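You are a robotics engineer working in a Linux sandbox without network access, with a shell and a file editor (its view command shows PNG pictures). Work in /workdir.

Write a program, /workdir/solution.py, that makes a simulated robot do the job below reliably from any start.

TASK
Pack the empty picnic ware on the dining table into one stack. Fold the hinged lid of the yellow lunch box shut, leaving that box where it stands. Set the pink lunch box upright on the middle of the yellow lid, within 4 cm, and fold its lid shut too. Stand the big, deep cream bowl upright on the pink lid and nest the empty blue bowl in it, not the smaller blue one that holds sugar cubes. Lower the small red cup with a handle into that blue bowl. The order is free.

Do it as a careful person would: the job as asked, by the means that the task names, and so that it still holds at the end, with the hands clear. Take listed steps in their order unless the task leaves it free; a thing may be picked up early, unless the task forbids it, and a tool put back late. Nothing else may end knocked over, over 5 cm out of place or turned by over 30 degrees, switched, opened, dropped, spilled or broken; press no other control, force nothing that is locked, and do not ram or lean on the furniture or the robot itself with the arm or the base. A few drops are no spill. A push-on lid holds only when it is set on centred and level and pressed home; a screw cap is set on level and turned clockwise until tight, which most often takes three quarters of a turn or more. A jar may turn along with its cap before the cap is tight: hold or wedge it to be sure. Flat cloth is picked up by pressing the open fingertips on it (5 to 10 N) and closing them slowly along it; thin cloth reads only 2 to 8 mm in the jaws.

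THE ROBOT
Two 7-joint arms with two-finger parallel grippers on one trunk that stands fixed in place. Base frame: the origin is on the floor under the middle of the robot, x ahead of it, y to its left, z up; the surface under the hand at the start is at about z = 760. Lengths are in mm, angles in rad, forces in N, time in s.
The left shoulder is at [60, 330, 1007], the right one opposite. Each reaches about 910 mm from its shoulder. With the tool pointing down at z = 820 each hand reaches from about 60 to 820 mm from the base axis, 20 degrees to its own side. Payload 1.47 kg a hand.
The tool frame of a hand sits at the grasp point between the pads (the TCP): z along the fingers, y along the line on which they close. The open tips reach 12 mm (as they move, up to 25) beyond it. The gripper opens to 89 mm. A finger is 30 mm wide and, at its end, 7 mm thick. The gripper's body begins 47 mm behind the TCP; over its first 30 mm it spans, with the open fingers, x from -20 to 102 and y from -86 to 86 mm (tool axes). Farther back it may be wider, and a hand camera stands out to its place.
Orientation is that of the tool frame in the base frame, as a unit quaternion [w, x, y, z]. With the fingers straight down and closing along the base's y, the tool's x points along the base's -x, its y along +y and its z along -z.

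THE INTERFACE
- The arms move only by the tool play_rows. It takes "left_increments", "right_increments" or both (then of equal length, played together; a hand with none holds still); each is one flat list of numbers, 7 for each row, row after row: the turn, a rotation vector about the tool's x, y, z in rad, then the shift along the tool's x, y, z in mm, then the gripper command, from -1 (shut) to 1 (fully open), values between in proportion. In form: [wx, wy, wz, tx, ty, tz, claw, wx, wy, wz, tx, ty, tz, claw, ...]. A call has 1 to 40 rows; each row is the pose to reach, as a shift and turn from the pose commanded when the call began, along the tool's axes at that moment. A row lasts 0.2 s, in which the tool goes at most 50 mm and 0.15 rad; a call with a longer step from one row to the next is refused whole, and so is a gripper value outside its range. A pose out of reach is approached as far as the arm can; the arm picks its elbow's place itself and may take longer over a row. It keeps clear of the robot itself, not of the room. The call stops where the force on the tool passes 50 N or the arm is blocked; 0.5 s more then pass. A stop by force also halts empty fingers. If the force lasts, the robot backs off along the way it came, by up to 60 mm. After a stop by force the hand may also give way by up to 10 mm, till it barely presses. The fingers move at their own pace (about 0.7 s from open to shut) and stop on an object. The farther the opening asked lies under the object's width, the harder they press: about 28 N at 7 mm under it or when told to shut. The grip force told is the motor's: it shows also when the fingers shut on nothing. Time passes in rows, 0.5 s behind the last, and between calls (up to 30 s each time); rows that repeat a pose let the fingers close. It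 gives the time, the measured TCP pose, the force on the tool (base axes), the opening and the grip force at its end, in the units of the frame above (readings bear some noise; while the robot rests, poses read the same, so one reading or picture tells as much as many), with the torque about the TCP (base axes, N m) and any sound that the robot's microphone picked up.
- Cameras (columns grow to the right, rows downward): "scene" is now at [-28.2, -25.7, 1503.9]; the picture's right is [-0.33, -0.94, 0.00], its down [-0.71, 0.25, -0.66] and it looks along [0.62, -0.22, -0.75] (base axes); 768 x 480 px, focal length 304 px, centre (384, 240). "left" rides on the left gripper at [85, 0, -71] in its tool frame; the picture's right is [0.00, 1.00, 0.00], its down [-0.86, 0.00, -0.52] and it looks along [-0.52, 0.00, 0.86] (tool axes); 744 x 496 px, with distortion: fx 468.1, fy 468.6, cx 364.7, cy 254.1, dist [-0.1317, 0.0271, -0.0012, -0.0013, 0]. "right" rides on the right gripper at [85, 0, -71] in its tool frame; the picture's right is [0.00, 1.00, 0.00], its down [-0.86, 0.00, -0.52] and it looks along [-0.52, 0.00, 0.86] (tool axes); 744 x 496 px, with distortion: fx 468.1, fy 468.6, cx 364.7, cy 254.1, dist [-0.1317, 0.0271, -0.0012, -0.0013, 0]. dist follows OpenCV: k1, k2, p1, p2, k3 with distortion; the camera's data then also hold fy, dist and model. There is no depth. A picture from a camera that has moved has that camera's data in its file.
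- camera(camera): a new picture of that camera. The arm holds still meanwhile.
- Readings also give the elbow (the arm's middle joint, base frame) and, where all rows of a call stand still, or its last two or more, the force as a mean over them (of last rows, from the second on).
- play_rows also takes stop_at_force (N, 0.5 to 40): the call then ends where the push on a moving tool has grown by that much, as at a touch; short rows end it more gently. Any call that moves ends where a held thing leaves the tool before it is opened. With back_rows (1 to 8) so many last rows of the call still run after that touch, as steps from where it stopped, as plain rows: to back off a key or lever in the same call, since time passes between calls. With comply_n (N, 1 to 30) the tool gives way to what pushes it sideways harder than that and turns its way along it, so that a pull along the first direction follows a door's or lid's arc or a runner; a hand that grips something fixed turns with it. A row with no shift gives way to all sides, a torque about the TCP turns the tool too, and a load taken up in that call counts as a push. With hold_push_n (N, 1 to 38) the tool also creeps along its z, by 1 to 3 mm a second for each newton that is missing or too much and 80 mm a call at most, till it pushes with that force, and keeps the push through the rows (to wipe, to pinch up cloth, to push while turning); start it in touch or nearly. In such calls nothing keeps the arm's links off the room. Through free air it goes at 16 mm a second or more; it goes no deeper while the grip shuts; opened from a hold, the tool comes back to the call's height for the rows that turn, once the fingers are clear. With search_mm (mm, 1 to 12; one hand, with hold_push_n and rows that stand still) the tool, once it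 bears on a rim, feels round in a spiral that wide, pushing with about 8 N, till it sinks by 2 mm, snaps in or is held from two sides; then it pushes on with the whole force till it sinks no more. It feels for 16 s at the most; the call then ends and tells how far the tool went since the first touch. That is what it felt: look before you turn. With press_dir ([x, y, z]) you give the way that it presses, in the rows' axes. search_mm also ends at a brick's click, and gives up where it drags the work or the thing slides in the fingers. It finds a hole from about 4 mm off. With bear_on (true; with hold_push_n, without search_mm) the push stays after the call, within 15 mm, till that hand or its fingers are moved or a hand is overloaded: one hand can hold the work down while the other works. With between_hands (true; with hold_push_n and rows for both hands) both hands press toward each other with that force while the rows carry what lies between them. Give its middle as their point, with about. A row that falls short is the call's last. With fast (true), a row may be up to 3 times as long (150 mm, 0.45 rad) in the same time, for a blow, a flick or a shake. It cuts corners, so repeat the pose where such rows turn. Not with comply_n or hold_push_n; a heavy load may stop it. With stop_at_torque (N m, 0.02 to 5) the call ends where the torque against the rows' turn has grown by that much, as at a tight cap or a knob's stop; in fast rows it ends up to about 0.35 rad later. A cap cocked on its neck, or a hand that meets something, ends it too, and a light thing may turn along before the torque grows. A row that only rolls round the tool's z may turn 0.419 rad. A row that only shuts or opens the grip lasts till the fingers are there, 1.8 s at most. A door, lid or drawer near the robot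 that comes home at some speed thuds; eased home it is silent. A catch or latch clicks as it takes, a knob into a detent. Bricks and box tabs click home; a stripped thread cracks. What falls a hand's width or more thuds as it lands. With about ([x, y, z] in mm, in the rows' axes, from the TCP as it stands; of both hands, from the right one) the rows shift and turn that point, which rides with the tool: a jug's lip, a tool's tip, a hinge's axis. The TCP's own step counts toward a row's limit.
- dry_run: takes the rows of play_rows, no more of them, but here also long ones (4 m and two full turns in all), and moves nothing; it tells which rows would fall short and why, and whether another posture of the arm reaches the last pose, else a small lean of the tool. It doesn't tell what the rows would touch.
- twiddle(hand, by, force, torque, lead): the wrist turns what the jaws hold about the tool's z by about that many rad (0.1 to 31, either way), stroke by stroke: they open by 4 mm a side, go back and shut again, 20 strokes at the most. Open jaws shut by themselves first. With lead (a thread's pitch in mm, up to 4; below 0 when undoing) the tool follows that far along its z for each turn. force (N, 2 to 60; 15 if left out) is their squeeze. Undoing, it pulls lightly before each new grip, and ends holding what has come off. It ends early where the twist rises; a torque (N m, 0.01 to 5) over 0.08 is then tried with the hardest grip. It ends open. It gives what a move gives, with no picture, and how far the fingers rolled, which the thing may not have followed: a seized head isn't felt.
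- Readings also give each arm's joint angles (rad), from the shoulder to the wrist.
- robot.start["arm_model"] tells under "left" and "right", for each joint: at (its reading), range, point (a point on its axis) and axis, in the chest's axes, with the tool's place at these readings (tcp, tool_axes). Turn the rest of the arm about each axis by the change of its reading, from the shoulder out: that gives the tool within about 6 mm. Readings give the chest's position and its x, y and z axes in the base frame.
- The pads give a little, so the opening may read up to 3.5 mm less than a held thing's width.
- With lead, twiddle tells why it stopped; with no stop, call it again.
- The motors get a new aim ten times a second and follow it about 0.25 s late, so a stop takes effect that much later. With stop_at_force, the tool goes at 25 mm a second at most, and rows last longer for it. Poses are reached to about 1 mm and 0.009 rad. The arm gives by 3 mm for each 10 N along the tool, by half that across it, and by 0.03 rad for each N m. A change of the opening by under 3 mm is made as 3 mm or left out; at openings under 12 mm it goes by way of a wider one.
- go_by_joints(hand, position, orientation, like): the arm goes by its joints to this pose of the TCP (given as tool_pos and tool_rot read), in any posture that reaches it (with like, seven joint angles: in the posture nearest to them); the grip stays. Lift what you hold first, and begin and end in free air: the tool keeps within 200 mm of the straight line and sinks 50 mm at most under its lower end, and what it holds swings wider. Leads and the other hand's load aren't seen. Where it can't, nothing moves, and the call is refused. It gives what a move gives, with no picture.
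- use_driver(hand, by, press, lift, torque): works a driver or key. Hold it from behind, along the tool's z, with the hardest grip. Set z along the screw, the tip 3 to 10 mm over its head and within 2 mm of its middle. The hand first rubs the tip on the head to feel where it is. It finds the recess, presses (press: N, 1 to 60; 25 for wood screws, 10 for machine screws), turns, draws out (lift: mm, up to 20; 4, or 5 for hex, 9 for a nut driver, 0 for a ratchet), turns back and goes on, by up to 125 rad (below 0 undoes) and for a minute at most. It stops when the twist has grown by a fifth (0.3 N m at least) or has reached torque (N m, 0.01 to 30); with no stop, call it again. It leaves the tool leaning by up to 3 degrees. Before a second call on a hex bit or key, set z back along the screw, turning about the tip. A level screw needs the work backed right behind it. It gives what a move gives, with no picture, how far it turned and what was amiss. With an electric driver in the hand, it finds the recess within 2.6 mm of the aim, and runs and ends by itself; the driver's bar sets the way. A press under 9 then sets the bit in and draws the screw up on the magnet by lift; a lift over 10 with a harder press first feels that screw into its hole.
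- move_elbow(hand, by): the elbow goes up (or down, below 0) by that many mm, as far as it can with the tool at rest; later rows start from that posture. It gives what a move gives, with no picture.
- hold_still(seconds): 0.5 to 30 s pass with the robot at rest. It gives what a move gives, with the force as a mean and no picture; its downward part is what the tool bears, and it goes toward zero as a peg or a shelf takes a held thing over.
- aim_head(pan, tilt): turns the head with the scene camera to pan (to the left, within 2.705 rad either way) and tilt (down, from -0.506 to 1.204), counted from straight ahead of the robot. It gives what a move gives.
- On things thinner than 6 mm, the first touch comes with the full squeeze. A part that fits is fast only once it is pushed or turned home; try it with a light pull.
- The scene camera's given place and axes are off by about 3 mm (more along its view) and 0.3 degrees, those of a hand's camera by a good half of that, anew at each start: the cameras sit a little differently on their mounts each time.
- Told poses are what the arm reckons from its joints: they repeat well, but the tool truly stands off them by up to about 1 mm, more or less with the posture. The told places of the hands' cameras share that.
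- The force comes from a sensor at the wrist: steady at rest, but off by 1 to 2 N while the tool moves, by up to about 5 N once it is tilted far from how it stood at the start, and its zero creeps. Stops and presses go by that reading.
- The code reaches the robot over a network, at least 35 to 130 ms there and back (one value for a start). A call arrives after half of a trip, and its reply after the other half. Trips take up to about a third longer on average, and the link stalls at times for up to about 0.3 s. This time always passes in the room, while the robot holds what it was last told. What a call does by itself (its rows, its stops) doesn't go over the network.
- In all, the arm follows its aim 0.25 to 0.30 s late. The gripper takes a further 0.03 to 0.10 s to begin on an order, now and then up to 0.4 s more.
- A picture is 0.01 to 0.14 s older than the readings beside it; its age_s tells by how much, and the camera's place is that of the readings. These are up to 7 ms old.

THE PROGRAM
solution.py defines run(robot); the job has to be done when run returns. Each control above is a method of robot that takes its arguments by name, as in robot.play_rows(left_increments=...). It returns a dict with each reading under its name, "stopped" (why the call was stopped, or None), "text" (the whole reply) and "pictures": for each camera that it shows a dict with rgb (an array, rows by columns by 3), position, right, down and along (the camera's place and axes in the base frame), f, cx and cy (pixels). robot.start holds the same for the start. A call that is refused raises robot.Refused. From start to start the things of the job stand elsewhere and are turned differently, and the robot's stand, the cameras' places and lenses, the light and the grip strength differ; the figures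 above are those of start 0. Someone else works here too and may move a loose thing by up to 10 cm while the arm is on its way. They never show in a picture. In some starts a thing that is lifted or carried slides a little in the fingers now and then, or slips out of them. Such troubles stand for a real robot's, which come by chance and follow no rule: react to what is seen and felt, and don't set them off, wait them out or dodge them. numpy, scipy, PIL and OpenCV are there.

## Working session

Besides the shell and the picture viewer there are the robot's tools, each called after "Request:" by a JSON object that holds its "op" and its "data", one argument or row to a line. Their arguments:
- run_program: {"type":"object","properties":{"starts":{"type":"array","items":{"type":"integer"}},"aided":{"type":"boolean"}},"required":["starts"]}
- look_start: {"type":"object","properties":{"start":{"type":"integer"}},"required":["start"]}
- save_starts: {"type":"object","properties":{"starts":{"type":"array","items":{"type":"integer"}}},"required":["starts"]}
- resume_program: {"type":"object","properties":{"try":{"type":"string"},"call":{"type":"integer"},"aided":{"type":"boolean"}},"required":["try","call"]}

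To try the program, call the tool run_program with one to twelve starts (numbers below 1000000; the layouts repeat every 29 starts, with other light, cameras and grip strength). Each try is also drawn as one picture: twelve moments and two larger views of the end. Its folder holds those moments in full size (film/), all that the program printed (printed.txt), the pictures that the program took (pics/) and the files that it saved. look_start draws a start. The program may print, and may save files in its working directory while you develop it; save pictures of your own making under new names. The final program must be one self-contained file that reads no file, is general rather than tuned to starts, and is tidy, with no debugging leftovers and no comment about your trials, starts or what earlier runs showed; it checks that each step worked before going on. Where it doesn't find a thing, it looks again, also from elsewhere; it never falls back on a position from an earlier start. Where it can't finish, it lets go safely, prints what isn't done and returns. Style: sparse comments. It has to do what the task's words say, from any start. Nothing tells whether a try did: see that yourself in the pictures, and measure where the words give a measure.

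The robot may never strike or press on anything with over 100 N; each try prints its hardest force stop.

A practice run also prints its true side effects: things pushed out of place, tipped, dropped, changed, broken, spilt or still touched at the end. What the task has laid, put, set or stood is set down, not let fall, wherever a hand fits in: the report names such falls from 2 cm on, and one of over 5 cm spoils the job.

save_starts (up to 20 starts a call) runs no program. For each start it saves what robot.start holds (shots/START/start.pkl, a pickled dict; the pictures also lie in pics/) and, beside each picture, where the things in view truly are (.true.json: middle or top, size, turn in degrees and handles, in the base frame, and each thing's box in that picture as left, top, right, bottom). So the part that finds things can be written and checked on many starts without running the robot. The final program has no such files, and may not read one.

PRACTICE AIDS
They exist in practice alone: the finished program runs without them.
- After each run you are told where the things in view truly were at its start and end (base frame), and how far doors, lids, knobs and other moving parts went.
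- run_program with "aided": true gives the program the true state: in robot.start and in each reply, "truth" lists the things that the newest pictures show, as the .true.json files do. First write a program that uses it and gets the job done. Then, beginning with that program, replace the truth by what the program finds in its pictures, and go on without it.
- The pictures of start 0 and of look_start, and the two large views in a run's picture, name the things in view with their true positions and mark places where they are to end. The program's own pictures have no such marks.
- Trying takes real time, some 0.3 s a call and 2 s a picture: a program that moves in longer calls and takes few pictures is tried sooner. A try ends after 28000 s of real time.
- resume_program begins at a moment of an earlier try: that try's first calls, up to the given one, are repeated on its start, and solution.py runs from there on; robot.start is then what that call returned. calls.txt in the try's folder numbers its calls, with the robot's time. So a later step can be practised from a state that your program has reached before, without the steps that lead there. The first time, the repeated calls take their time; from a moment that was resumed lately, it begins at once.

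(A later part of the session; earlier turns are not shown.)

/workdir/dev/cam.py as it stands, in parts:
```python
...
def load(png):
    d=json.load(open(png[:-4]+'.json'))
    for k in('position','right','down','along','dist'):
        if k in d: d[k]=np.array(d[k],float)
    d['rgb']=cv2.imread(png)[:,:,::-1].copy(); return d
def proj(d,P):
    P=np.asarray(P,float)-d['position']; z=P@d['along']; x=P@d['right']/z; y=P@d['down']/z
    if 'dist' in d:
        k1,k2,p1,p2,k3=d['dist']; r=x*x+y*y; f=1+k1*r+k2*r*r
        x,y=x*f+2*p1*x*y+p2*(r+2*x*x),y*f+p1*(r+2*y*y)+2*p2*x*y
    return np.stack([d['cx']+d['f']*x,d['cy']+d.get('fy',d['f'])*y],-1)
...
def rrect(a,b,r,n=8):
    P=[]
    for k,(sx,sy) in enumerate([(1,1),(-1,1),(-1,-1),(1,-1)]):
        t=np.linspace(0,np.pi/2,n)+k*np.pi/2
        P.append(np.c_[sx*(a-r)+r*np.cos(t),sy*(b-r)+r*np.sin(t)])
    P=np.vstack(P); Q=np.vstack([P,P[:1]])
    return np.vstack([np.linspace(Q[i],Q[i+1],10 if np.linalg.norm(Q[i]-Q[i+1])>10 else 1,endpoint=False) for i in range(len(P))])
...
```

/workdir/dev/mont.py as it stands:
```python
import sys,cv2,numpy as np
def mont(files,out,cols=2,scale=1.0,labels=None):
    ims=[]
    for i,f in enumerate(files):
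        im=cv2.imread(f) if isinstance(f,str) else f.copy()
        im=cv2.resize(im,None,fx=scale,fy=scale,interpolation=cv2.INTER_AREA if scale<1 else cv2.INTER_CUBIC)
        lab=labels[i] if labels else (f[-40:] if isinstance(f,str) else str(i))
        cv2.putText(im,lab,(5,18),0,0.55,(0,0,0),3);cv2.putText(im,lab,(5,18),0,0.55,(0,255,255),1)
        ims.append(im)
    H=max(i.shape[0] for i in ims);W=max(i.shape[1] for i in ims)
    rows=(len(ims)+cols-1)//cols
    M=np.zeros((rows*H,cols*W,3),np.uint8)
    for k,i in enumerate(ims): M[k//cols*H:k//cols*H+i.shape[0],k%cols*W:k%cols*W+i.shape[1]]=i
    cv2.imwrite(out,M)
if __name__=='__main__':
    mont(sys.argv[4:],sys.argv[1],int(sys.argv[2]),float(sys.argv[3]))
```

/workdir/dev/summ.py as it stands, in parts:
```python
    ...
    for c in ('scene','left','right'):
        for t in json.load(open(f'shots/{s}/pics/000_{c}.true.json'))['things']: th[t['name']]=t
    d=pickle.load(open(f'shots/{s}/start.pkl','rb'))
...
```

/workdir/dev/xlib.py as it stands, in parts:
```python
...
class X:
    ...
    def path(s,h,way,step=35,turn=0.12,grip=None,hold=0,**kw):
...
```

```bash
cd /workdir; cat > dev/lg.sh <<'E'
sed -e 's/\["[a-z]* joints allow[^]]*\]"\]//; s/"[a-z]* joints allow[^]]*\]",//; s/the force on the tool changed by as much as was asked.*/touch/; s/ q \[[^]]*\]//' -e "s/'name': //; s/'centre': //; s/'foot_top_z'/z/; s/\.0\([],}]\)/\1/g; s/'//g" $1/log.txt | grep -v '^STOPPED.*touch' | cut -c1-${2:-200}
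E
bash dev/lg.sh runs/006_start3 | grep -v 'music\|nutcr' | head -120
```

```text
 t 8.1 left [420.6, 99.8, 1100.4] F [0.3, 0.3, 0] T [-0.04, 0.03, -0.01] gap 88.8 0.1 
 t 11.7 right [329.4, -249.9, 1129.9] F [0, -0.1, -0.2] T [0.03, 0.01, 0.02] gap 88.8 0.0 
 t 15.0 left [419.9, 99.9, 1100.1] F [0.1, 0, -0.1] T [-0.02, 0, -0.01] gap 88.8 0.1 
 t 18.3 left [289.5, 520.4, 1149.8] F [-0.1, -0.1, 0.1] T [0.02, -0.03, -0.02] gap 88.8 0.0 
 t 20.3 right [480.3, -130.2, 1100.2] F [0, 0.1, 0] T [-0.02, -0.01, 0.01] gap 88.8 0.0 
above t 23.2 right [227.4, -149.5, 1099.7] F [0.1, -0.2, -0.2] T [0.04, -0.01, 0] gap 0.0 22.9 
behind t 25.6 right [227.6, -149.4, 920.2] F [0, 0, 0] T [0.02, -0.02, 0.01] gap 0.0 22.9 
over t 28.4 right [335, -150, 943.4] F [-0.2, 0.1, -0.1] T [0, -0.04, 0] gap 0.0 22.7 
     {lunch box lid, [392, -150, 830], now: 2.6}
     {second lunch box lid, [355, 161, 870], now: 105}
touch t 31.9 right [435.3, -149.9, 864.2] F [0.4, 0.1, 1.1] T [0.03, -0.05, 0] gap 0.0 22.0 [ "stopped in row 6 (right hand): touch
press 8 t 34.1 right [435.7, -149.8, 862.6] F [-2, -1.4, 7.8] T [0.04, -0.05, -0.01] gap 0.0 22.0 
press 14 t 36.4 right [436.9, -149.9, 858.5] F [-1.1, -1.7, 13.5] T [-0.01, 0.13, 0] gap 0.0 22.4 [ heard: click]
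     {lunch box lid, [393, -150, 827], now: -0}
     {lunch box, [391, 267, 781], yaw: 161, tilt: 0, z: [760, 803]}
     {second lunch box lid, [355, 161, 870], now: 105}
     {lunch box, [390, -150, 782], yaw: 90, tilt: 0, z: [760, 803]}
 t 41.4 right [290.5, -520.3, 1150.1] F [0.2, -0.2, -0.3] T [0.04, 0.02, 0] gap 0.0 22.9 
     {lunch box lid, [393, -150, 827], now: -0}
     {lunch box, [391, 267, 781], yaw: 161, tilt: 0, z: [760, 803]}
     {second lunch box lid, [355, 161, 870], now: 105}
 t 45.2 left [294.5, 306.2, 1099.3] F [0.5, 0.2, 0.1] T [-0.02, 0.05, -0.02] gap 35.6 0.1 
at wall t 50.8 left [284.9, 278.2, 798.2] F [0.4, -0.2, -0.3] T [0.02, 0.04, 0] gap 35.6 0.0 
shut t 52.1 left [284.9, 278.4, 798.2] F [0.4, 0.4, -0.1] T [-0.08, -0.11, 0.09] gap 2.9 24.8 
     {lunch box lid, [393, -150, 827], now: -0}
     {lunch box, [390, 267, 782], yaw: 161, tilt: 0, z: [760, 803]}
     {second lunch box lid, [354, 161, 870], now: 105}
     {lunch box, [390, -150, 782], yaw: 90, tilt: 0, z: [760, 803]}
lifted t 54.1 left [285.3, 276, 898.7] F [0.5, -0.2, -2.6] T [0.13, 0.29, -0.01] gap 2.9 25.2 
     {lunch box lid, [393, -150, 827], now: -0}
     {lunch box, [390, 265, 878], yaw: 161, tilt: 2, z: [852, 904]}
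     {second lunch box lid, [357, 158, 966], now: 105}
over t 58.5 left [365.6, -46.4, 898.2] F [0.4, 0, -2.3] T [0.24, 0.03, -0.01] gap 2.9 24.9 
     {lunch box lid, [393, -150, 827], now: -0}
     {lunch box, [388, -150, 878], yaw: 90, tilt: 2, z: [853, 903]}
     {second lunch box lid, [275, -152, 966], now: 105}
     {lunch box, [390, -150, 782], yaw: 90, tilt: 0, z: [760, 803]}
down [366.         -46.60934672 872.03726924] t 61.4 left [367, -45.5, 873.6] F [0.5, 0, -1.2] T [0.05, 0.09, -0.02] gap 2.9 25.2 [ "stopped in row 11 (left hand): touch
     {lunch box lid, [393, -150, 827], now: -0}
     {lunch box, [389, -149, 856], yaw: 90, tilt: 0, z: [834, 878]}
     {second lunch box lid, [277, -149, 945], now: 105}
     {lunch box, [390, -150, 781], yaw: 90, tilt: 0, z: [760, 803]}
     {lunch box lid, [393, -150, 827], now: -0}
     {lunch box, [390, -151, 856], yaw: 90, tilt: 0, z: [834, 877]}
     {second lunch box lid, [278, -151, 944], now: 105}
     {lunch box, [390, -150, 781], yaw: 90, tilt: 0, z: [760, 803]}
above t 73.8 right [228, -149.3, 1100] F [0.2, 0.1, -0.3] T [-0.02, 0.02, 0] gap 0.0 22.6 
behind t 75.6 right [228.8, -149.9, 994.3] F [0.2, -0.2, -0.2] T [0.01, 0, 0.01] gap 0.0 22.9 
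over t 78.4 right [335.5, -149.9, 1018.2] F [0.1, 0.1, -0.4] T [-0.04, 0.01, 0] gap 0.0 22.7 
     {lunch box lid, [393, -150, 827], now: -0}
     {second lunch box lid, [392, -151, 905], now: 2.6}
touch t 81.9 right [435.4, -150.3, 938.6] F [-0.6, 0.3, 2.1] T [-0.03, 0.01, 0] gap 0.0 22.2 [ "stopped in row 6 (right hand): touch
press 8 t 84.1 right [435.6, -150.3, 936] F [1, -0.2, 7.1] T [-0.03, -0.1, 0.01] gap 0.0 21.6 
press 14 t 86.3 right [436.4, -150.2, 932.9] F [0.6, -0.5, 14.6] T [-0.03, 0.15, 0] gap 0.0 22.3 [ heard: click]
     {lunch box lid, [393, -150, 827], now: -0}
     {lunch box, [389, -151, 856], yaw: 90, tilt: 0, z: [834, 877]}
     {second lunch box lid, [392, -151, 902], now: -0}
     {lunch box, [390, -150, 781], yaw: 90, tilt: 0, z: [760, 803]}
mixing t 90.2 right [600.7, -303.2, 1079.3] F [0.5, 0, -0.4] T [0.01, 0.04, 0.02] gap 36.0 0.2 
at t 95.7 right [599.9, -260.6, 825.1] F [0.3, -0.2, -0.2] T [0.02, 0.02, 0.02] gap 36.0 0.1 
     {mixing bowl, [600, -180, 795], yaw: 90, tilt: 0, z: [760, 831]}
shut t 97.0 right [600, -260.4, 825.6] F [0.1, 0.6, 0.5] T [0.07, 0.01, 0.01] gap 6.4 27.4 
     {mixing bowl, [600, -180, 795], yaw: 90, tilt: 0, z: [760, 831]}
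lifted t 98.3 right [599.8, -261.4, 854.6] F [0, 0, -3.3] T [-0.26, -0.01, 0.01] gap 6.4 27.8 
     {mixing bowl, [600, -182, 822], yaw: 90, tilt: 2, z: [783, 861]}
over t 103.0 right [390.3, -233.3, 1003.2] F [0.4, -0.2, -3.6] T [-0.22, 0.05, 0.03] gap 6.4 28.1 
     {mixing bowl, [390, -153, 972], yaw: 90, tilt: 1, z: [935, 1009]}
down [ 390.         -231.62181322  973.19369152] t 106.5 right [390.5, -232, 976.5] F [0, -0.2, -2.6] T [-0.16, -0.03, -0.01] gap 6.4 27.8 [ "stopped in row 10 (right hand): touch
     {mixing bowl, [391, -152, 945], yaw: 90, tilt: 1, z: [908, 982]}
     {soup bowl, [675, 43, 791], yaw: -104, tilt: 0, z: [760, 821]}
     {coffee cup, [617, 201, 788], yaw: 145, tilt: 0, z: [760, 815]}
open t 107.7 right [390.6, -232, 976.6] F [0.2, -0.1, -0.3] T [0.02, 0.01, 0.01] gap 24.1 0.2 
     {mixing bowl, [391, -152, 944], yaw: 90, tilt: 0, z: [909, 980]}
     {soup bowl, [675, 43, 791], yaw: -104, tilt: 0, z: [760, 821]}
     {coffee cup, [617, 201, 788], yaw: 145, tilt: 0, z: [760, 815]}
out t 109.8 right [390.1, -242.7, 1014.6] F [0.1, -0.1, -0.3] T [0.03, 0.01, 0.02] gap 24.1 0.1 
     {mixing bowl, [391, -152, 944], yaw: 90, tilt: 0, z: [909, 980]}
     {soup bowl, [675, 43, 791], yaw: -104, tilt: 0, z: [760, 821]}
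     {coffee cup, [617, 201, 788], yaw: 145, tilt: 0, z: [760, 815]}
soup t 119.0 left [582.8, 113.1, 1079.7] F [0.6, -0.1, 0.1] T [0.02, 0.07, -0.03] gap 36.0 0.1 
at t 124.5 left [616.1, 86.7, 822.7] F [0.3, 0, 0.2] T [0.01, 0.03, -0.01] gap 36.0 0.0 
     {soup bowl, [675, 43, 791], yaw: -104, tilt: 0, z: [760, 821]}
shut t 126.1 left [617.9, 86.9, 826.5] F [1.2, 0.4, 3.5] T [-0.29, -0.32, 0.05] gap 5.6 26.9 
     {soup bowl, [674, 43, 792], yaw: -106, tilt: 2, z: [758, 826]}
lifted t 127.4 left [613.7, 87.2, 849.2] F [0.4, -0.1, -2.1] T [0.13, 0.19, -0.02] gap 5.2 26.6 
     {soup bowl, [668, 44, 809], yaw: -107, tilt: 6, z: [768, 850]}
over t 133.3 left [358.2, -85.1, 1062.4] F [0.4, -0.2, -2.3] T [0.19, 0.1, -0.03] gap 3.6 26.2 
     {soup bowl, [385, -150, 1021], yaw: -131, tilt: 6, z: [983, 1060]}
down [360.5256046  -85.59727111 978.88378509] t 137.2 left [361.5, -86.1, 1000.2] F [0.5, -0.2, -2] T [0.2, 0.13, -0.03] gap 3.6 25.5 [ "stopped in row 4 (left hand): touch
     {mixing bowl, [391, -153, 944], yaw: 90, tilt: 0, z: [909, 980]}
     {soup bowl, [388, -151, 960], yaw: -131, tilt: 6, z: [921, 998]}
     {coffee cup, [617, 201, 788], yaw: 145, tilt: 0, z: [760, 815]}
open t 138.4 left [361, -86.7, 1001] F [1.7, -1.2, 1.6] T [0.02, 0.02, -0.01] gap 12.7 0.0 
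     {mixing bowl, [390, -152, 944], yaw: 91, tilt: 0, z: [909, 980]}
     {soup bowl, [387, -149, 949], yaw: -130, tilt: 7, z: [907, 990]}
     {coffee cup, [617, 201, 788], yaw: 145, tilt: 0, z: [760, 815]}
out t 140.6 left [356.2, -75.9, 1038.5] F [0.3, 0, -0.1] T [0, 0.02, -0.02] gap 12.7 0.1 
     {mixing bowl, [389, -149, 944], yaw: 91, tilt: 0, z: [909, 980]}
     {soup bowl, [387, -148, 944], yaw: -130, tilt: 0, z: [914, 975]}
     {coffee cup, [617, 201, 788], yaw: 145, tilt: 0, z: [760, 815]}
{coffee cup, [617, 201, 788], size: [95, 57, 55], yaw: 145, tilt: 0, z: [760, 815], handles: [[583, 224, 791]]}
cup t 146.2 left [571.8, 232.6, 1079.7] F [0.4, 0.1, 0.2] T [0.01, 0.03, -0.05] gap 79.6 0.1 
at t 151.8 left [632.1, 190.9, 809] F [0.6, -0.1, 0.5] T [0.03, 0.07, -0.03] gap 79.6 0.1 
     {coffee cup, [617, 201, 788], yaw: 145, tilt: 0, z: [760, 815]}
shut t 153.8 left [632.1, 190.8, 809.3] F [0.4, 0.2, 2.9] T [0.02, 0.12, -0.05] gap 56.0 27.7 
     {coffee cup, [616, 201, 788], yaw: 145, tilt: 1, z: [759, 816]}
lifted t 155.1 left [632.2, 189.8, 837.1] F [1, 0, -0.8] T [0, 0.09, -0.06] gap 56.0 28.0 
     {coffee cup, [616, 199, 816], yaw: 145, tilt: 1, z: [787, 845]}
STOPPED stopped in row 5 (left hand): the held thing left the tool; the commanded pose is now the measured one
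over t 156.6 left [611.9, 204.2, 911.3] F [0.7, 0, 0.5] T [0.04, 0.09, -0.05] gap 0.0 21.3 [ stopped in row 5 (left hand): the held thing left the tool; the commanded pose is now the measured one]
     {coffee cup, [604, 170, 779], yaw: 103, tilt: 84, z: [733, 825]}
down [ 390. -150.  972.] t 167.6 left [390.6, -149.9, 962.3] F [0.7, -0.3, 0.3] T [0.07, 0.09, -0.05] gap 0.0 21.2 
     {mixing bowl, [279, -212, 825], yaw: 90, tilt: 56, z: [736, 915]}
     {soup bowl, [159, -211, 785], yaw: -133, tilt: 34, z: [701, 868]}
open t 169.1 left [390.1, -150.2, 962.3] F [0.9, -0.2, 0.4] T [0.05, 0.11, -0.06] gap 71.6 0.1 
     {mixing bowl, [279, -212, 825], yaw: 90, tilt: 56, z: [736, 915]}
     {soup bowl, [159, -211, 785], yaw: -133, tilt: 34, z: [701, 868]}
out t 171.2 left [377.8, -134.7, 996.7] F [0.8, -0.3, 0.4] T [0.06, 0.1, -0.06] gap 71.6 0.0 
     {mixing bowl, [279, -212, 825], yaw: 90, tilt: 56, z: [736, 915]}
     {soup bowl, [159, -211, 785], yaw: -133, tilt: 34, z: [702, 868]}
```

View /workdir/runs/006_start3/film.png

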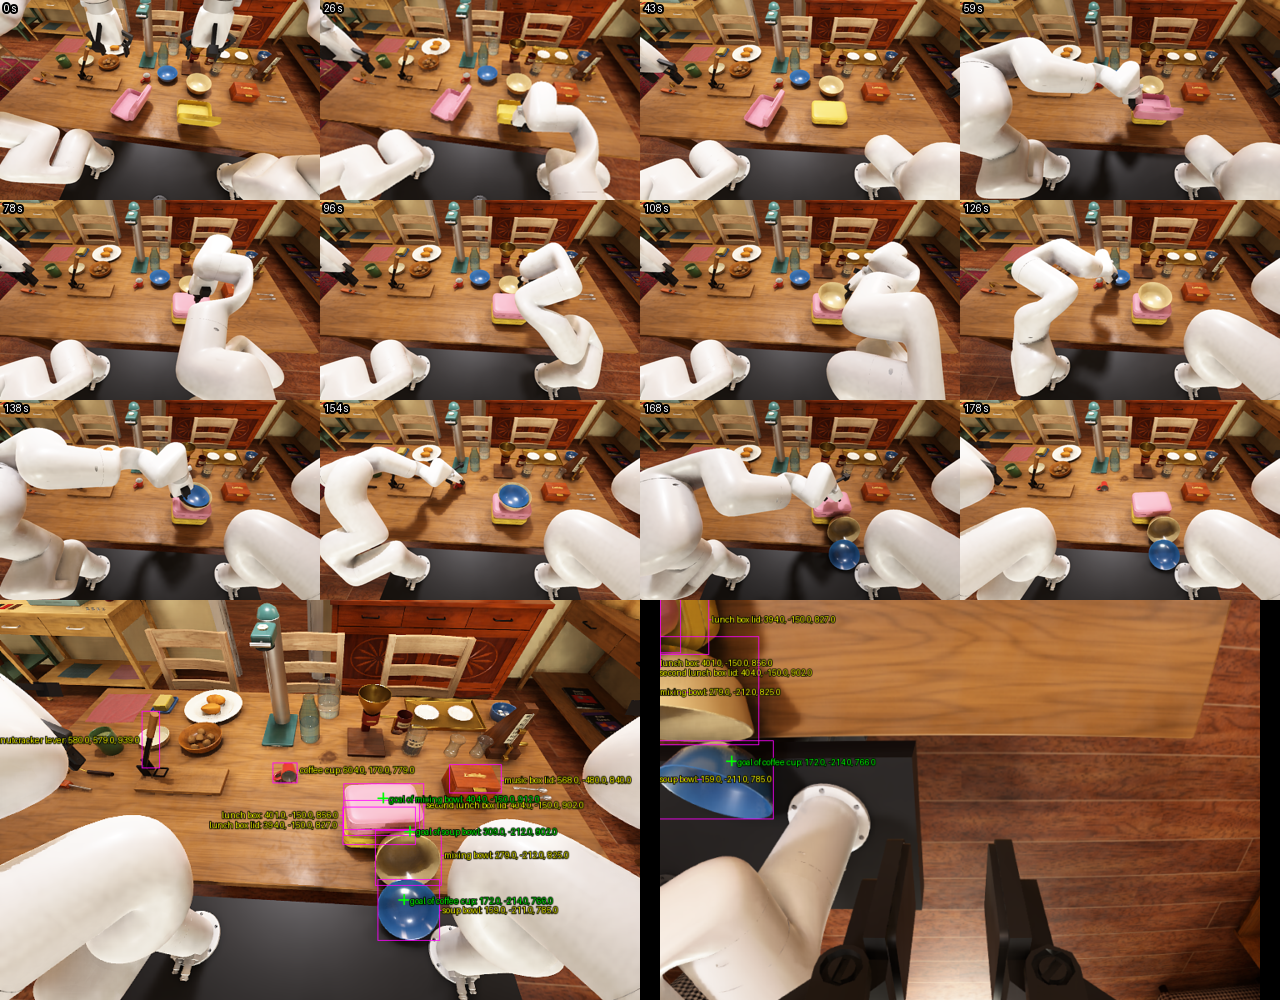

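```bash
cd /workdir; ls runs/006_start3/pics/*_{left,right}.png | sed 's/.*\///' | tr '\n' ' '; grep -o '^[a-z ]* t [0-9.]* [a-z]* \[[^]]*\]\|q \[[^]]*\]' runs/006_start3/log.txt | paste - - | sed -n '6,60p' | awk 'NR%2==0'; R=runs/006_start3/pics; python3 dev/mont.py view/a.png 3 0.85 $(ls $R/*_right.png | sed -n '2,4p')
```

```text
000_left.png 000_right.png 004_right.png 007_right.png 011_right.png 018_right.png 029_left.png 031_left.png 034_left.png 038_left.png 041_left.png 055_right.png 063_right.png 065_right.png 069_right.png 074_right.png 077_right.png 081_right.png 087_right.png 092_left.png 094_left.png 097_left.png 102_left.png 105_left.png 109_left.png 115_left.png 118_left.png 120_left.png 124_left.png 129_left.png 132_left.png 137_left.png 143_left.png behind t 25.6 right [227.6, -149.4, 920.2]	q [-0.171, -1.171, 0.824, 2.756, 0.749, 1.45, 0.106]
touch t 31.9 right [435.3, -149.9, 864.2]	q [-1.086, -0.417, 1.496, 2.368, 0.553, 0.88, 0.028]
 t 41.4 right [290.5, -520.3, 1150.1]	q [-0.885, -0.56, 0.126, 2.019, 0.066, 1.679, -0.77]
at wall t 50.8 left [284.9, 278.2, 798.2]	q [0.468, -0.654, -0.457, 3.161, -0.508, 0.515, 1.758]
lifted t 54.1 left [285.3, 276.0, 898.7]	q [0.552, -1.018, -0.344, 2.986, -0.342, 1.058, 1.745]
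q [1.22, 0.119, -0.367, 2.224, 0.192, 0.717, 0.716]	above t 73.8 right [228.0, -149.3, 1100.0]
q [-0.602, -1.459, 0.745, 2.531, 0.801, 1.908, -0.175]	over t 78.4 right [335.5, -149.9, 1018.2]
q [-1.192, -1.054, 1.255, 2.197, 0.974, 1.499, -0.309]	q [-1.187, -1.058, 1.257, 2.206, 0.983, 1.487, -0.311]
q [-2.26, -0.6, 1.735, 1.398, 0.843, 1.747, -0.435]	at t 95.7 right [599.9, -260.6, 825.1]
q [-2.155, -0.855, 1.944, 1.85, 1.152, 1.274, -0.654]	lifted t 98.3 right [599.8, -261.4, 854.6]
q [-1.14, -0.915, 0.873, 2.347, 0.897, 1.662, -0.557]	q [-1.138, -0.929, 0.925, 2.407, 0.937, 1.606, -0.578]
out t 109.8 right [390.1, -242.7, 1014.6]	q [-1.155, -0.902, 0.848, 2.323, 0.869, 1.681, -0.567]
at t 124.5 left [616.1, 86.7, 822.7]	q [0.927, 0.562, -0.569, 1.895, 0.658, 0.571, 0.873]
lifted t 127.4 left [613.7, 87.2, 849.2]	q [0.956, 0.52, -0.616, 1.874, 0.586, 0.654, 0.934]
q [1.442, -0.075, -0.506, 2.107, 0.028, 0.826, 1.34]	open t 138.4 left [361.0, -86.7, 1001.0]
q [1.424, -0.147, -0.478, 2.063, -0.019, 0.932, 1.384]	cup t 146.2 left [571.8, 232.6, 1079.7]
q [2.588, -0.597, -2.449, 2.14, -0.719, 0.106, 0.073]	shut t 153.8 left [632.1, 190.8, 809.3]
q [2.492, -0.559, -2.328, 2.149, -0.668, 0.173, 0.033]	over t 156.6 left [611.9, 204.2, 911.3]
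open t 169.1 left [390.1, -150.2, 962.3]	q [2.091, 0.22, -1.131, 2.147, 0.353, 0.4, -0.169]
```

View /workdir/view/a.png

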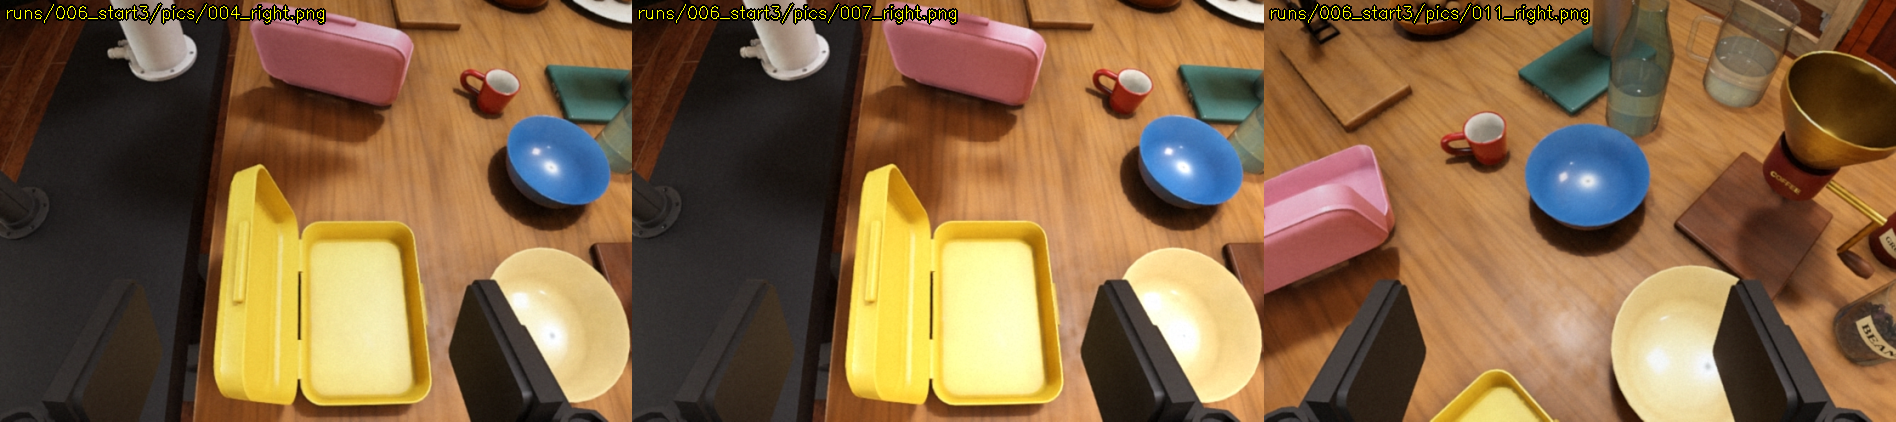

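```bash
cd /workdir; cat > dev/kin.py <<'E'
import pickle,numpy as np,re
from scipy.spatial.transform import Rotation as Rot
np.set_printoptions(precision=3,suppress=True,linewidth=180)
def rot(v): return Rot.from_rotvec(v).as_matrix()
def fk(m,q):
    R=np.eye(3);t=np.zeros(3);P=[];A=[]
    for a,p,d in zip(np.array(m['axis']),np.array(m['point']),np.array(q)-m['at']):
        P.append(R@p+t);A.append(R@a)
        S=rot(a*d); t=t+R@(p-S@p); R=R@S
    return np.array(P)+[0,0,1007],np.array(A),R@m['tcp']+t+[0,0,1007],R@np.array(m['tool_axes']).T
if __name__=='__main__':
    d=pickle.load(open('shots/3/start.pkl','rb'))
    for h in('left','right'):
        P,A,t,R=fk(d['arm_model'][h],np.zeros(7)); print(h,'\n',np.c_[P,A],t,'\n',R)
    for l in open('runs/006_start3/log.txt'):
        m=re.match(r'(.*) t ([\d.]+) (\w+) (\[.*?\]).* q (\[.*?\])',l)
        if m and not m[1].startswith(('press','shut','open','out','lifted')):
            P,A,t,R=fk(d['arm_model'][m[3]],eval(m[5])); print(m[1][:8].ljust(8),m[2],m[3][0],m[4],'err',np.round(np.linalg.norm(t-eval(m[4]))),'elbow',P[3].round(),'wrist',P[5].round(),m[5])
E
python3 dev/kin.py
```

```text
left 
 [[  60.     330.    1007.       0.       0.      -1.   ]
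 [  60.     330.    1007.      -0.       1.       0.   ]
 [  60.019  330.046 1299.957   -0.      -0.      -1.   ]
 [ 112.506  330.014 1299.979    0.       1.       0.   ]
 [  35.029  330.016 1642.501   -0.      -0.      -1.   ]
 [  35.029  330.016 1642.501    0.       1.       0.   ]
 [ -40.949  330.029 1739.52     0.       0.      -1.   ]] [ -41.006  330.084 1889.32 ] 
 [[-1. -0. -0.]
 [ 0. -1. -0.]
 [-0. -0.  1.]]
right 
 [[  60.    -330.    1007.       0.       0.       1.   ]
 [  60.    -330.    1007.      -0.       1.       0.   ]
 [  59.948 -330.033 1299.996   -0.      -0.       1.   ]
 [ 112.46  -329.969 1300.047    0.       1.      -0.   ]
 [  34.982 -330.01  1642.541    0.       0.       1.   ]
 [  34.982 -330.01  1642.541    0.       1.      -0.   ]
 [ -41.027 -329.97  1739.534   -0.       0.       1.   ]] [ -41.079 -329.927 1889.334] 
 [[-1. -0. -0.]
 [ 0. -1.  0.]
 [-0.  0.  1.]]
         8.1 l [420.6, 99.8, 1100.4] err 1.0 elbow [  65.  333. 1305.] wrist [ 357.  141. 1347.] [0.684, -0.168, -0.103, 1.838, -0.017, 1.471, 2.152]
         11.7 r [329.4, -249.9, 1129.9] err 0.0 elbow [ -88. -376. 1261.] wrist [ 254. -452. 1272.] [0.15, -0.702, -0.457, 2.409, 0.717, 1.604, -1.806]
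         15.0 l [419.9, 99.9, 1100.1] err 0.0 elbow [  69.  339. 1304.] wrist [ 357.  143. 1347.] [0.843, -0.175, -0.244, 1.841, -0.042, 1.47, 0.606]
         18.3 l [289.5, 520.4, 1149.8] err 0.0 elbow [ -89.  468. 1225.] wrist [ 213.  518. 1396.] [0.588, -0.885, -0.653, 1.977, -0.513, 1.888, -0.04]
         20.3 r [480.3, -130.2, 1100.2] err 1.0 elbow [ -55. -340. 1281.] wrist [ 273. -233. 1215.] [0.173, -0.571, 0.192, 2.546, 1.347, 0.461, -1.461]
above    23.2 r [227.4, -149.5, 1099.7] err 0.0 elbow [-155. -242. 1193.] wrist [ 151. -161. 1346.] [-0.271, -1.044, 0.538, 2.264, 0.475, 1.817, 0.157]
behind   25.6 r [227.6, -149.4, 920.2] err 0.0 elbow [-186. -248. 1154.] wrist [ 153. -158. 1167.] [-0.171, -1.171, 0.824, 2.756, 0.749, 1.45, 0.106]
over     28.4 r [335.0, -150.0, 943.4] err 1.0 elbow [ -87. -199. 1230.] wrist [ 258. -151. 1191.] [-0.513, -0.819, 0.923, 2.506, 0.656, 1.278, -0.002]
touch    31.9 r [435.3, -149.9, 864.2] err 0.0 elbow [  53. -204. 1276.] wrist [ 358. -153. 1111.] [-1.086, -0.417, 1.496, 2.368, 0.553, 0.88, 0.028]
         41.4 r [290.5, -520.3, 1150.1] err 0.0 elbow [  -6. -239. 1283.] wrist [ 236. -467. 1397.] [-0.885, -0.56, 0.126, 2.019, 0.066, 1.679, -0.77]
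         45.2 l [294.5, 306.2, 1099.3] err 0.0 elbow [-138.  371. 1226.] wrist [ 193.  326. 1336.] [0.188, -0.923, -0.061, 2.396, -0.03, 1.553, 1.393]
at wall  50.8 l [284.9, 278.2, 798.2] err 0.0 elbow [ -55.  414. 1268.] wrist [ 191.  325. 1034.] [0.468, -0.654, -0.457, 3.161, -0.508, 0.515, 1.758]
over     58.5 l [365.6, -46.4, 898.2] err 1.0 elbow [ 101.  270. 1296.] wrist [ 309.   37. 1136.] [1.237, 0.072, -0.379, 2.199, 0.143, 0.778, 0.761]
down [36 61.4 l [367.0, -45.5, 873.6] err 1.0 elbow [ 106.  258. 1292.] wrist [ 310.   36. 1111.] [1.22, 0.119, -0.367, 2.224, 0.192, 0.717, 0.716]
above    73.8 r [228.0, -149.3, 1100.0] err 0.0 elbow [-128. -140. 1137.] wrist [ 153. -137. 1347.] [-0.681, -1.264, 0.593, 2.215, 0.637, 2.039, -0.154]
behind   75.6 r [228.8, -149.9, 994.3] err 0.0 elbow [-156. -138. 1078.] wrist [ 154. -138. 1241.] [-0.602, -1.459, 0.745, 2.531, 0.801, 1.908, -0.175]
over     78.4 r [335.5, -149.9, 1018.2] err 0.0 elbow [ -71. -105. 1152.] wrist [ 261. -131. 1264.] [-0.885, -1.168, 0.894, 2.29, 0.815, 1.742, -0.253]
touch    81.9 r [435.4, -150.3, 938.6] err 0.0 elbow [  15.  -82. 1166.] wrist [ 363. -126. 1185.] [-1.192, -1.054, 1.255, 2.197, 0.974, 1.499, -0.309]
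mixing   90.2 r [600.7, -303.2, 1079.3] err 1.0 elbow [ 210. -230. 1244.] wrist [ 533. -340. 1326.] [-2.26, -0.6, 1.735, 1.398, 0.843, 1.747, -0.435]
at       95.7 r [599.9, -260.6, 825.1] err 1.0 elbow [ 230. -162. 1185.] wrist [ 540. -285. 1076.] [-2.155, -0.855, 1.943, 1.85, 1.152, 1.274, -0.653]
over     103.0 r [390.3, -233.3, 1003.2] err 1.0 elbow [   8. -121. 1212.] wrist [ 326. -265. 1252.] [-1.14, -0.915, 0.873, 2.347, 0.897, 1.662, -0.557]
down [ 3 106.5 r [390.5, -232.0, 976.5] err 1.0 elbow [   8. -116. 1208.] wrist [ 327. -261. 1225.] [-1.138, -0.929, 0.925, 2.407, 0.937, 1.606, -0.578]
soup     119.0 l [582.8, 113.1, 1079.7] err 1.0 elbow [ 125.  284. 1294.] wrist [ 458.  172. 1298.] [1.096, 0.115, -0.777, 1.7, 0.18, 1.101, 1.203]
at       124.5 l [616.1, 86.7, 822.7] err 0.0 elbow [ 199.  192. 1231.] wrist [ 487.  121. 1044.] [0.927, 0.562, -0.569, 1.895, 0.658, 0.571, 0.873]
over     133.3 l [358.2, -85.1, 1062.4] err 1.0 elbow [  87.  324. 1303.] wrist [ 287.   36. 1279.] [1.466, -0.124, -0.511, 1.972, -0.014, 1.004, 1.381]
down [36 137.2 l [361.5, -86.1, 1000.2] err 1.0 elbow [  88.  310. 1303.] wrist [ 287.   33. 1216.] [1.442, -0.075, -0.506, 2.107, 0.028, 0.826, 1.34]
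cup      146.2 l [571.8, 232.6, 1079.7] err 0.0 elbow [  88.  468. 1269.] wrist [ 411.  331. 1256.] [1.426, -0.546, -1.112, 2.1, -0.436, 0.817, -0.12]
at       151.8 l [632.1, 190.9, 809.0] err 1.0 elbow [ 246.  406. 1227.] wrist [479. 301. 985.] [2.588, -0.597, -2.449, 2.14, -0.719, 0.106, 0.073]
over     156.6 l [611.9, 204.2, 911.3] err 0.0 elbow [ 174.  425. 1265.] wrist [ 451.  303. 1087.] [2.107, -0.435, -1.918, 2.222, -0.492, 0.323, -0.099]
down [ 3 167.6 l [390.6, -149.9, 962.3] err 0.0 elbow [  59.  232. 1288.] wrist [ 264.  -12. 1140.] [2.084, 0.218, -1.127, 2.143, 0.36, 0.405, -0.176]
```

```bash
cd /workdir; R=runs/006_start3/pics; python3 dev/mont.py view/a.png 4 0.62 $R/{029_left,031_left,034_left,041_left,063_right,065_right,077_right,081_right,094_left,105_left,109_left,115_left,118_left,120_left,124_left,129_left}.png
```

```text
(no output)
```

View /workdir/view/a.png

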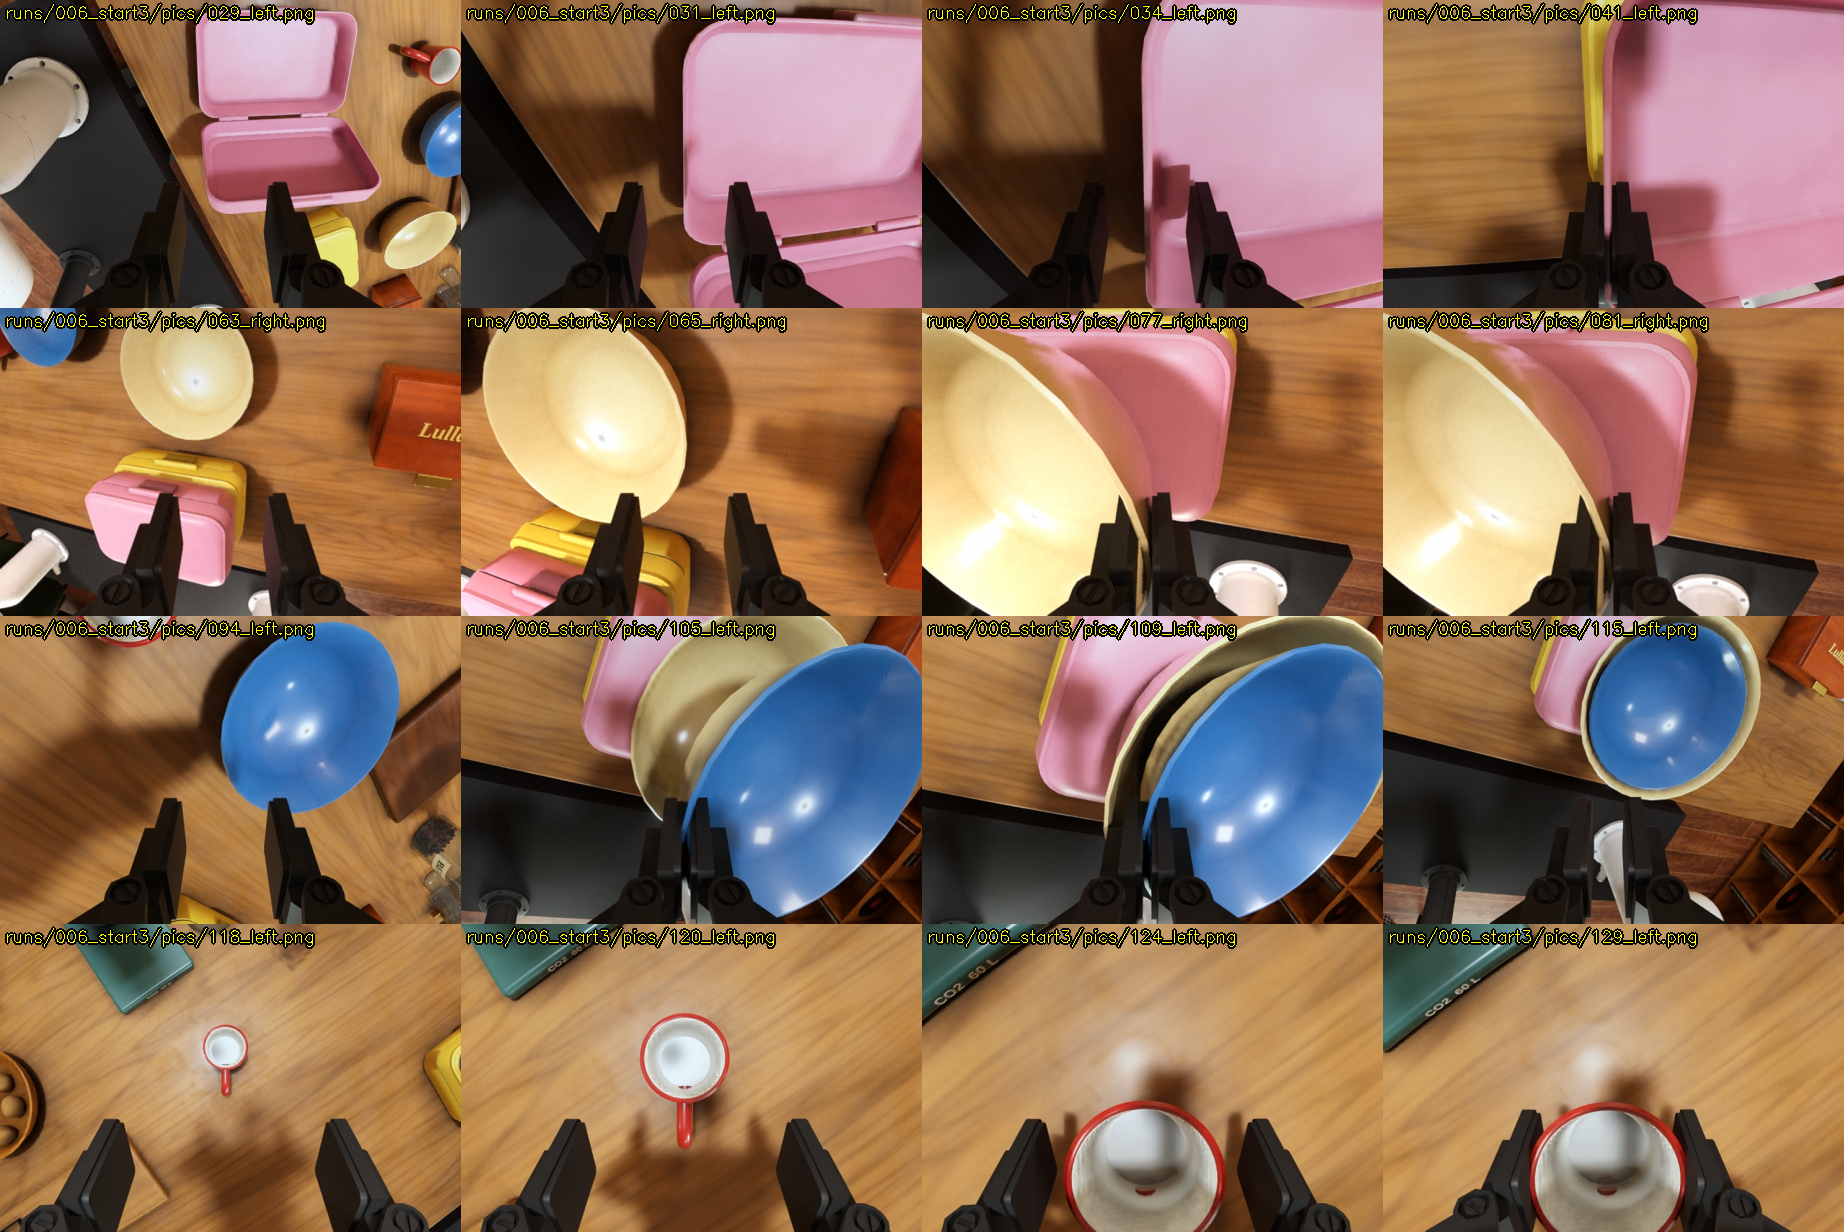

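```bash
cd /workdir; cat > dev/lab.py <<'E'
import sys; sys.path.insert(0,'dev')
from cam import *
Z=np.array([0,0,1.]); T=np.linspace(0,2*np.pi,40,endpoint=False)
def circ(r,z): return np.c_[r*np.cos(T),r*np.sin(T),np.full(40,z)]
def ring(a,b,r,z): P=rrect(a,b,r); return np.c_[P,np.full(len(P),z)]
def truth_things(L):
    out={}
    for t in L:
        n=t['name']
        if n.endswith('lunch box lid'):
            f=np.cross(Z,t['axis']); f/=np.linalg.norm(f); out['pink' if 'second' in n else 'yellow']=dict(p=np.array(t['pivot'])+71*f-44*Z,yaw=np.arctan2(f[1],f[0]),lid=np.radians(t['now']),tilt=0)
        elif n in('mixing bowl','soup bowl'):
            out['cream' if n[0]=='m' else 'blue']=dict(p=np.array(t['centre'])-(35 if n[0]=='m' else 30.5)*Z,yaw=0,tilt=t['tilt'])
        elif n=='coffee cup':
            h=(np.array(t['handles'][0])-t['centre'])*[1,1,0]; h/=np.linalg.norm(h); out['cup']=dict(p=np.array(t['centre'])-19*h-27.5*Z,yaw=np.arctan2(h[1],h[0]),tilt=t['tilt'])
    return out
def start_truth(s):
    L=[]
    for c in('scene','left','right'): L+=json.load(open(f'shots/{s}/pics/000_{c}.true.json'))['things']
    return truth_things(L)
def parts(n,t):
    c,s=np.cos(t['yaw']),np.sin(t['yaw']); R=np.array([[c,-s,0],[s,c,0],[0,0,1]])
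    if n in('pink','yellow'):
        a=t['lid']; Q=np.array([[np.cos(a),0,-np.sin(a)],[0,1,0],[np.sin(a),0,np.cos(a)]]); H=np.array([-71,0,44])
        L=[(n,np.vstack([ring(69,105,22,43),ring(63,99,20,1)])),(n,(np.vstack([ring(69,105,22,44),ring(66,103,22,66),ring(58,94,18,73)])-H)@Q.T+H)]
    elif n=='cream': L=[('creamout',np.vstack([circ(85,70),circ(71,21),circ(51,0)])),('cream',circ(85,70))]
    elif n=='blue': L=[(n,np.vstack([circ(74,60),circ(60,18),circ(43,0)]))]
    else: L=[('red',np.vstack([circ(28.5,55),circ(26,0)])),('white',circ(25.5,55))]
    return [(k,P@R.T+t['p']) for k,P in L]
K=['table','yellow','pink','cream','creamout','blue','red','white']
def labels(d,th):
    H,W=d['rgb'].shape[:2]; M=np.full((H,W),255,np.uint8)
    def fill(P,v):
        Q=P-d['position']; z=Q@d['along']
        if z.min()<20: return
        r=np.hypot(Q@d['right'],Q@d['down'])/z
        if r.min()>1.6: return
        cv2.fillConvexPoly(M,cv2.convexHull(np.round(np.clip(proj(d,P),-5000,5000)).astype(np.int32)),v)
    if 'yellow' in th:
        o=th['yellow']['p']*[1,1,0]
        for x in range(-170,320,40):
            for y in range(-160,510,40): fill(o+[[x+a,y+b,760] for a in(0,40) for b in(0,40)],0)
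    for n,t in sorted(th.items(),key=lambda kv:-np.linalg.norm(kv[1]['p']-d['position'])):
        for k,P in parts(n,t): fill(P,K.index(k))
    return M
if __name__=='__main__':
    import pickle
    D=[]
    for s in range(40):
        th=start_truth(s)
        for c in('scene','left','right'):
            d=load(f'shots/{s}/pics/000_{c}.png'); M=labels(d,th); im=cv2.GaussianBlur(d['rgb'],(3,3),0)
            if c!='scene': M[325:,:225]=255; M[325:,520:]=255
            D.append((s,c,{k:im[cv2.erode((M==i).astype(np.uint8),np.ones((5,5),np.uint8))>0] for i,k in enumerate(K)}))
    pickle.dump(D,open('dev/cols.pkl','wb'))
    cols=[(40,90,140),(0,220,220),(200,120,255),(160,160,160),(80,120,80),(255,80,0),(0,0,255),(255,255,255)]
    ims=[]
    for norm in(0,1):
        im=np.zeros((520,900,3),np.uint8)
        for s,c,d in D:
            ref=np.median(d['table'],0)
            if norm==0 and s<8: print(s,c,ref)
            for i,k in enumerate(K):
                v=d[k].astype(float)
                if not len(v) or k=='creamout': continue
                v=v[np.random.randint(len(v),size=120)]
                if norm: v=v*np.array([185,125,62])/ref; v=v/np.maximum(v.max(1,keepdims=True),255)*255
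                h=cv2.cvtColor(v[None].astype(np.float32)/255,cv2.COLOR_RGB2HSV)[0]
                X=(((h[:,0]+160)%360-20)*3.7).astype(int).clip(0,899); Y=(510-h[:,1]*500).astype(int)
                im[Y,X]=cols[i]
        for hh in(-120,-60,-30,0,20,30,40,50,60): cv2.putText(im,str(hh),(int((hh+140)*3.7)-8,12),0,0.35,(255,255,255))
        ims.append(im)
    cv2.imwrite('view/a.png',np.hstack(ims))
E
python3 dev/lab.py | paste - - -
```

```text
0 scene [182. 132.  77.]	0 left [215. 162. 100.]	0 right [216. 149.  81.]
1 scene [192. 130.  78.]	1 left [169. 121.  74.]	1 right [179. 131.  83.]
2 scene [198. 145.  86.]	2 left [208. 156.  97.]	2 right [233. 170. 104.]
3 scene [182. 122.  73.]	3 left [171. 127.  80.]	3 right [182. 130.  81.]
4 scene [167. 114.  66.]	4 left [180. 126.  75.]	4 right [154. 105.  59.]
5 scene [146. 101.  60.]	5 left [182. 135.  80.]	5 right [198. 138.  79.]
6 scene [205. 140.  84.]	6 left [174. 125.  78.]	6 right [156. 107.  64.]
7 scene [190. 136.  84.]	7 left [199. 145.  91.]	7 right [226. 160.  96.]
```

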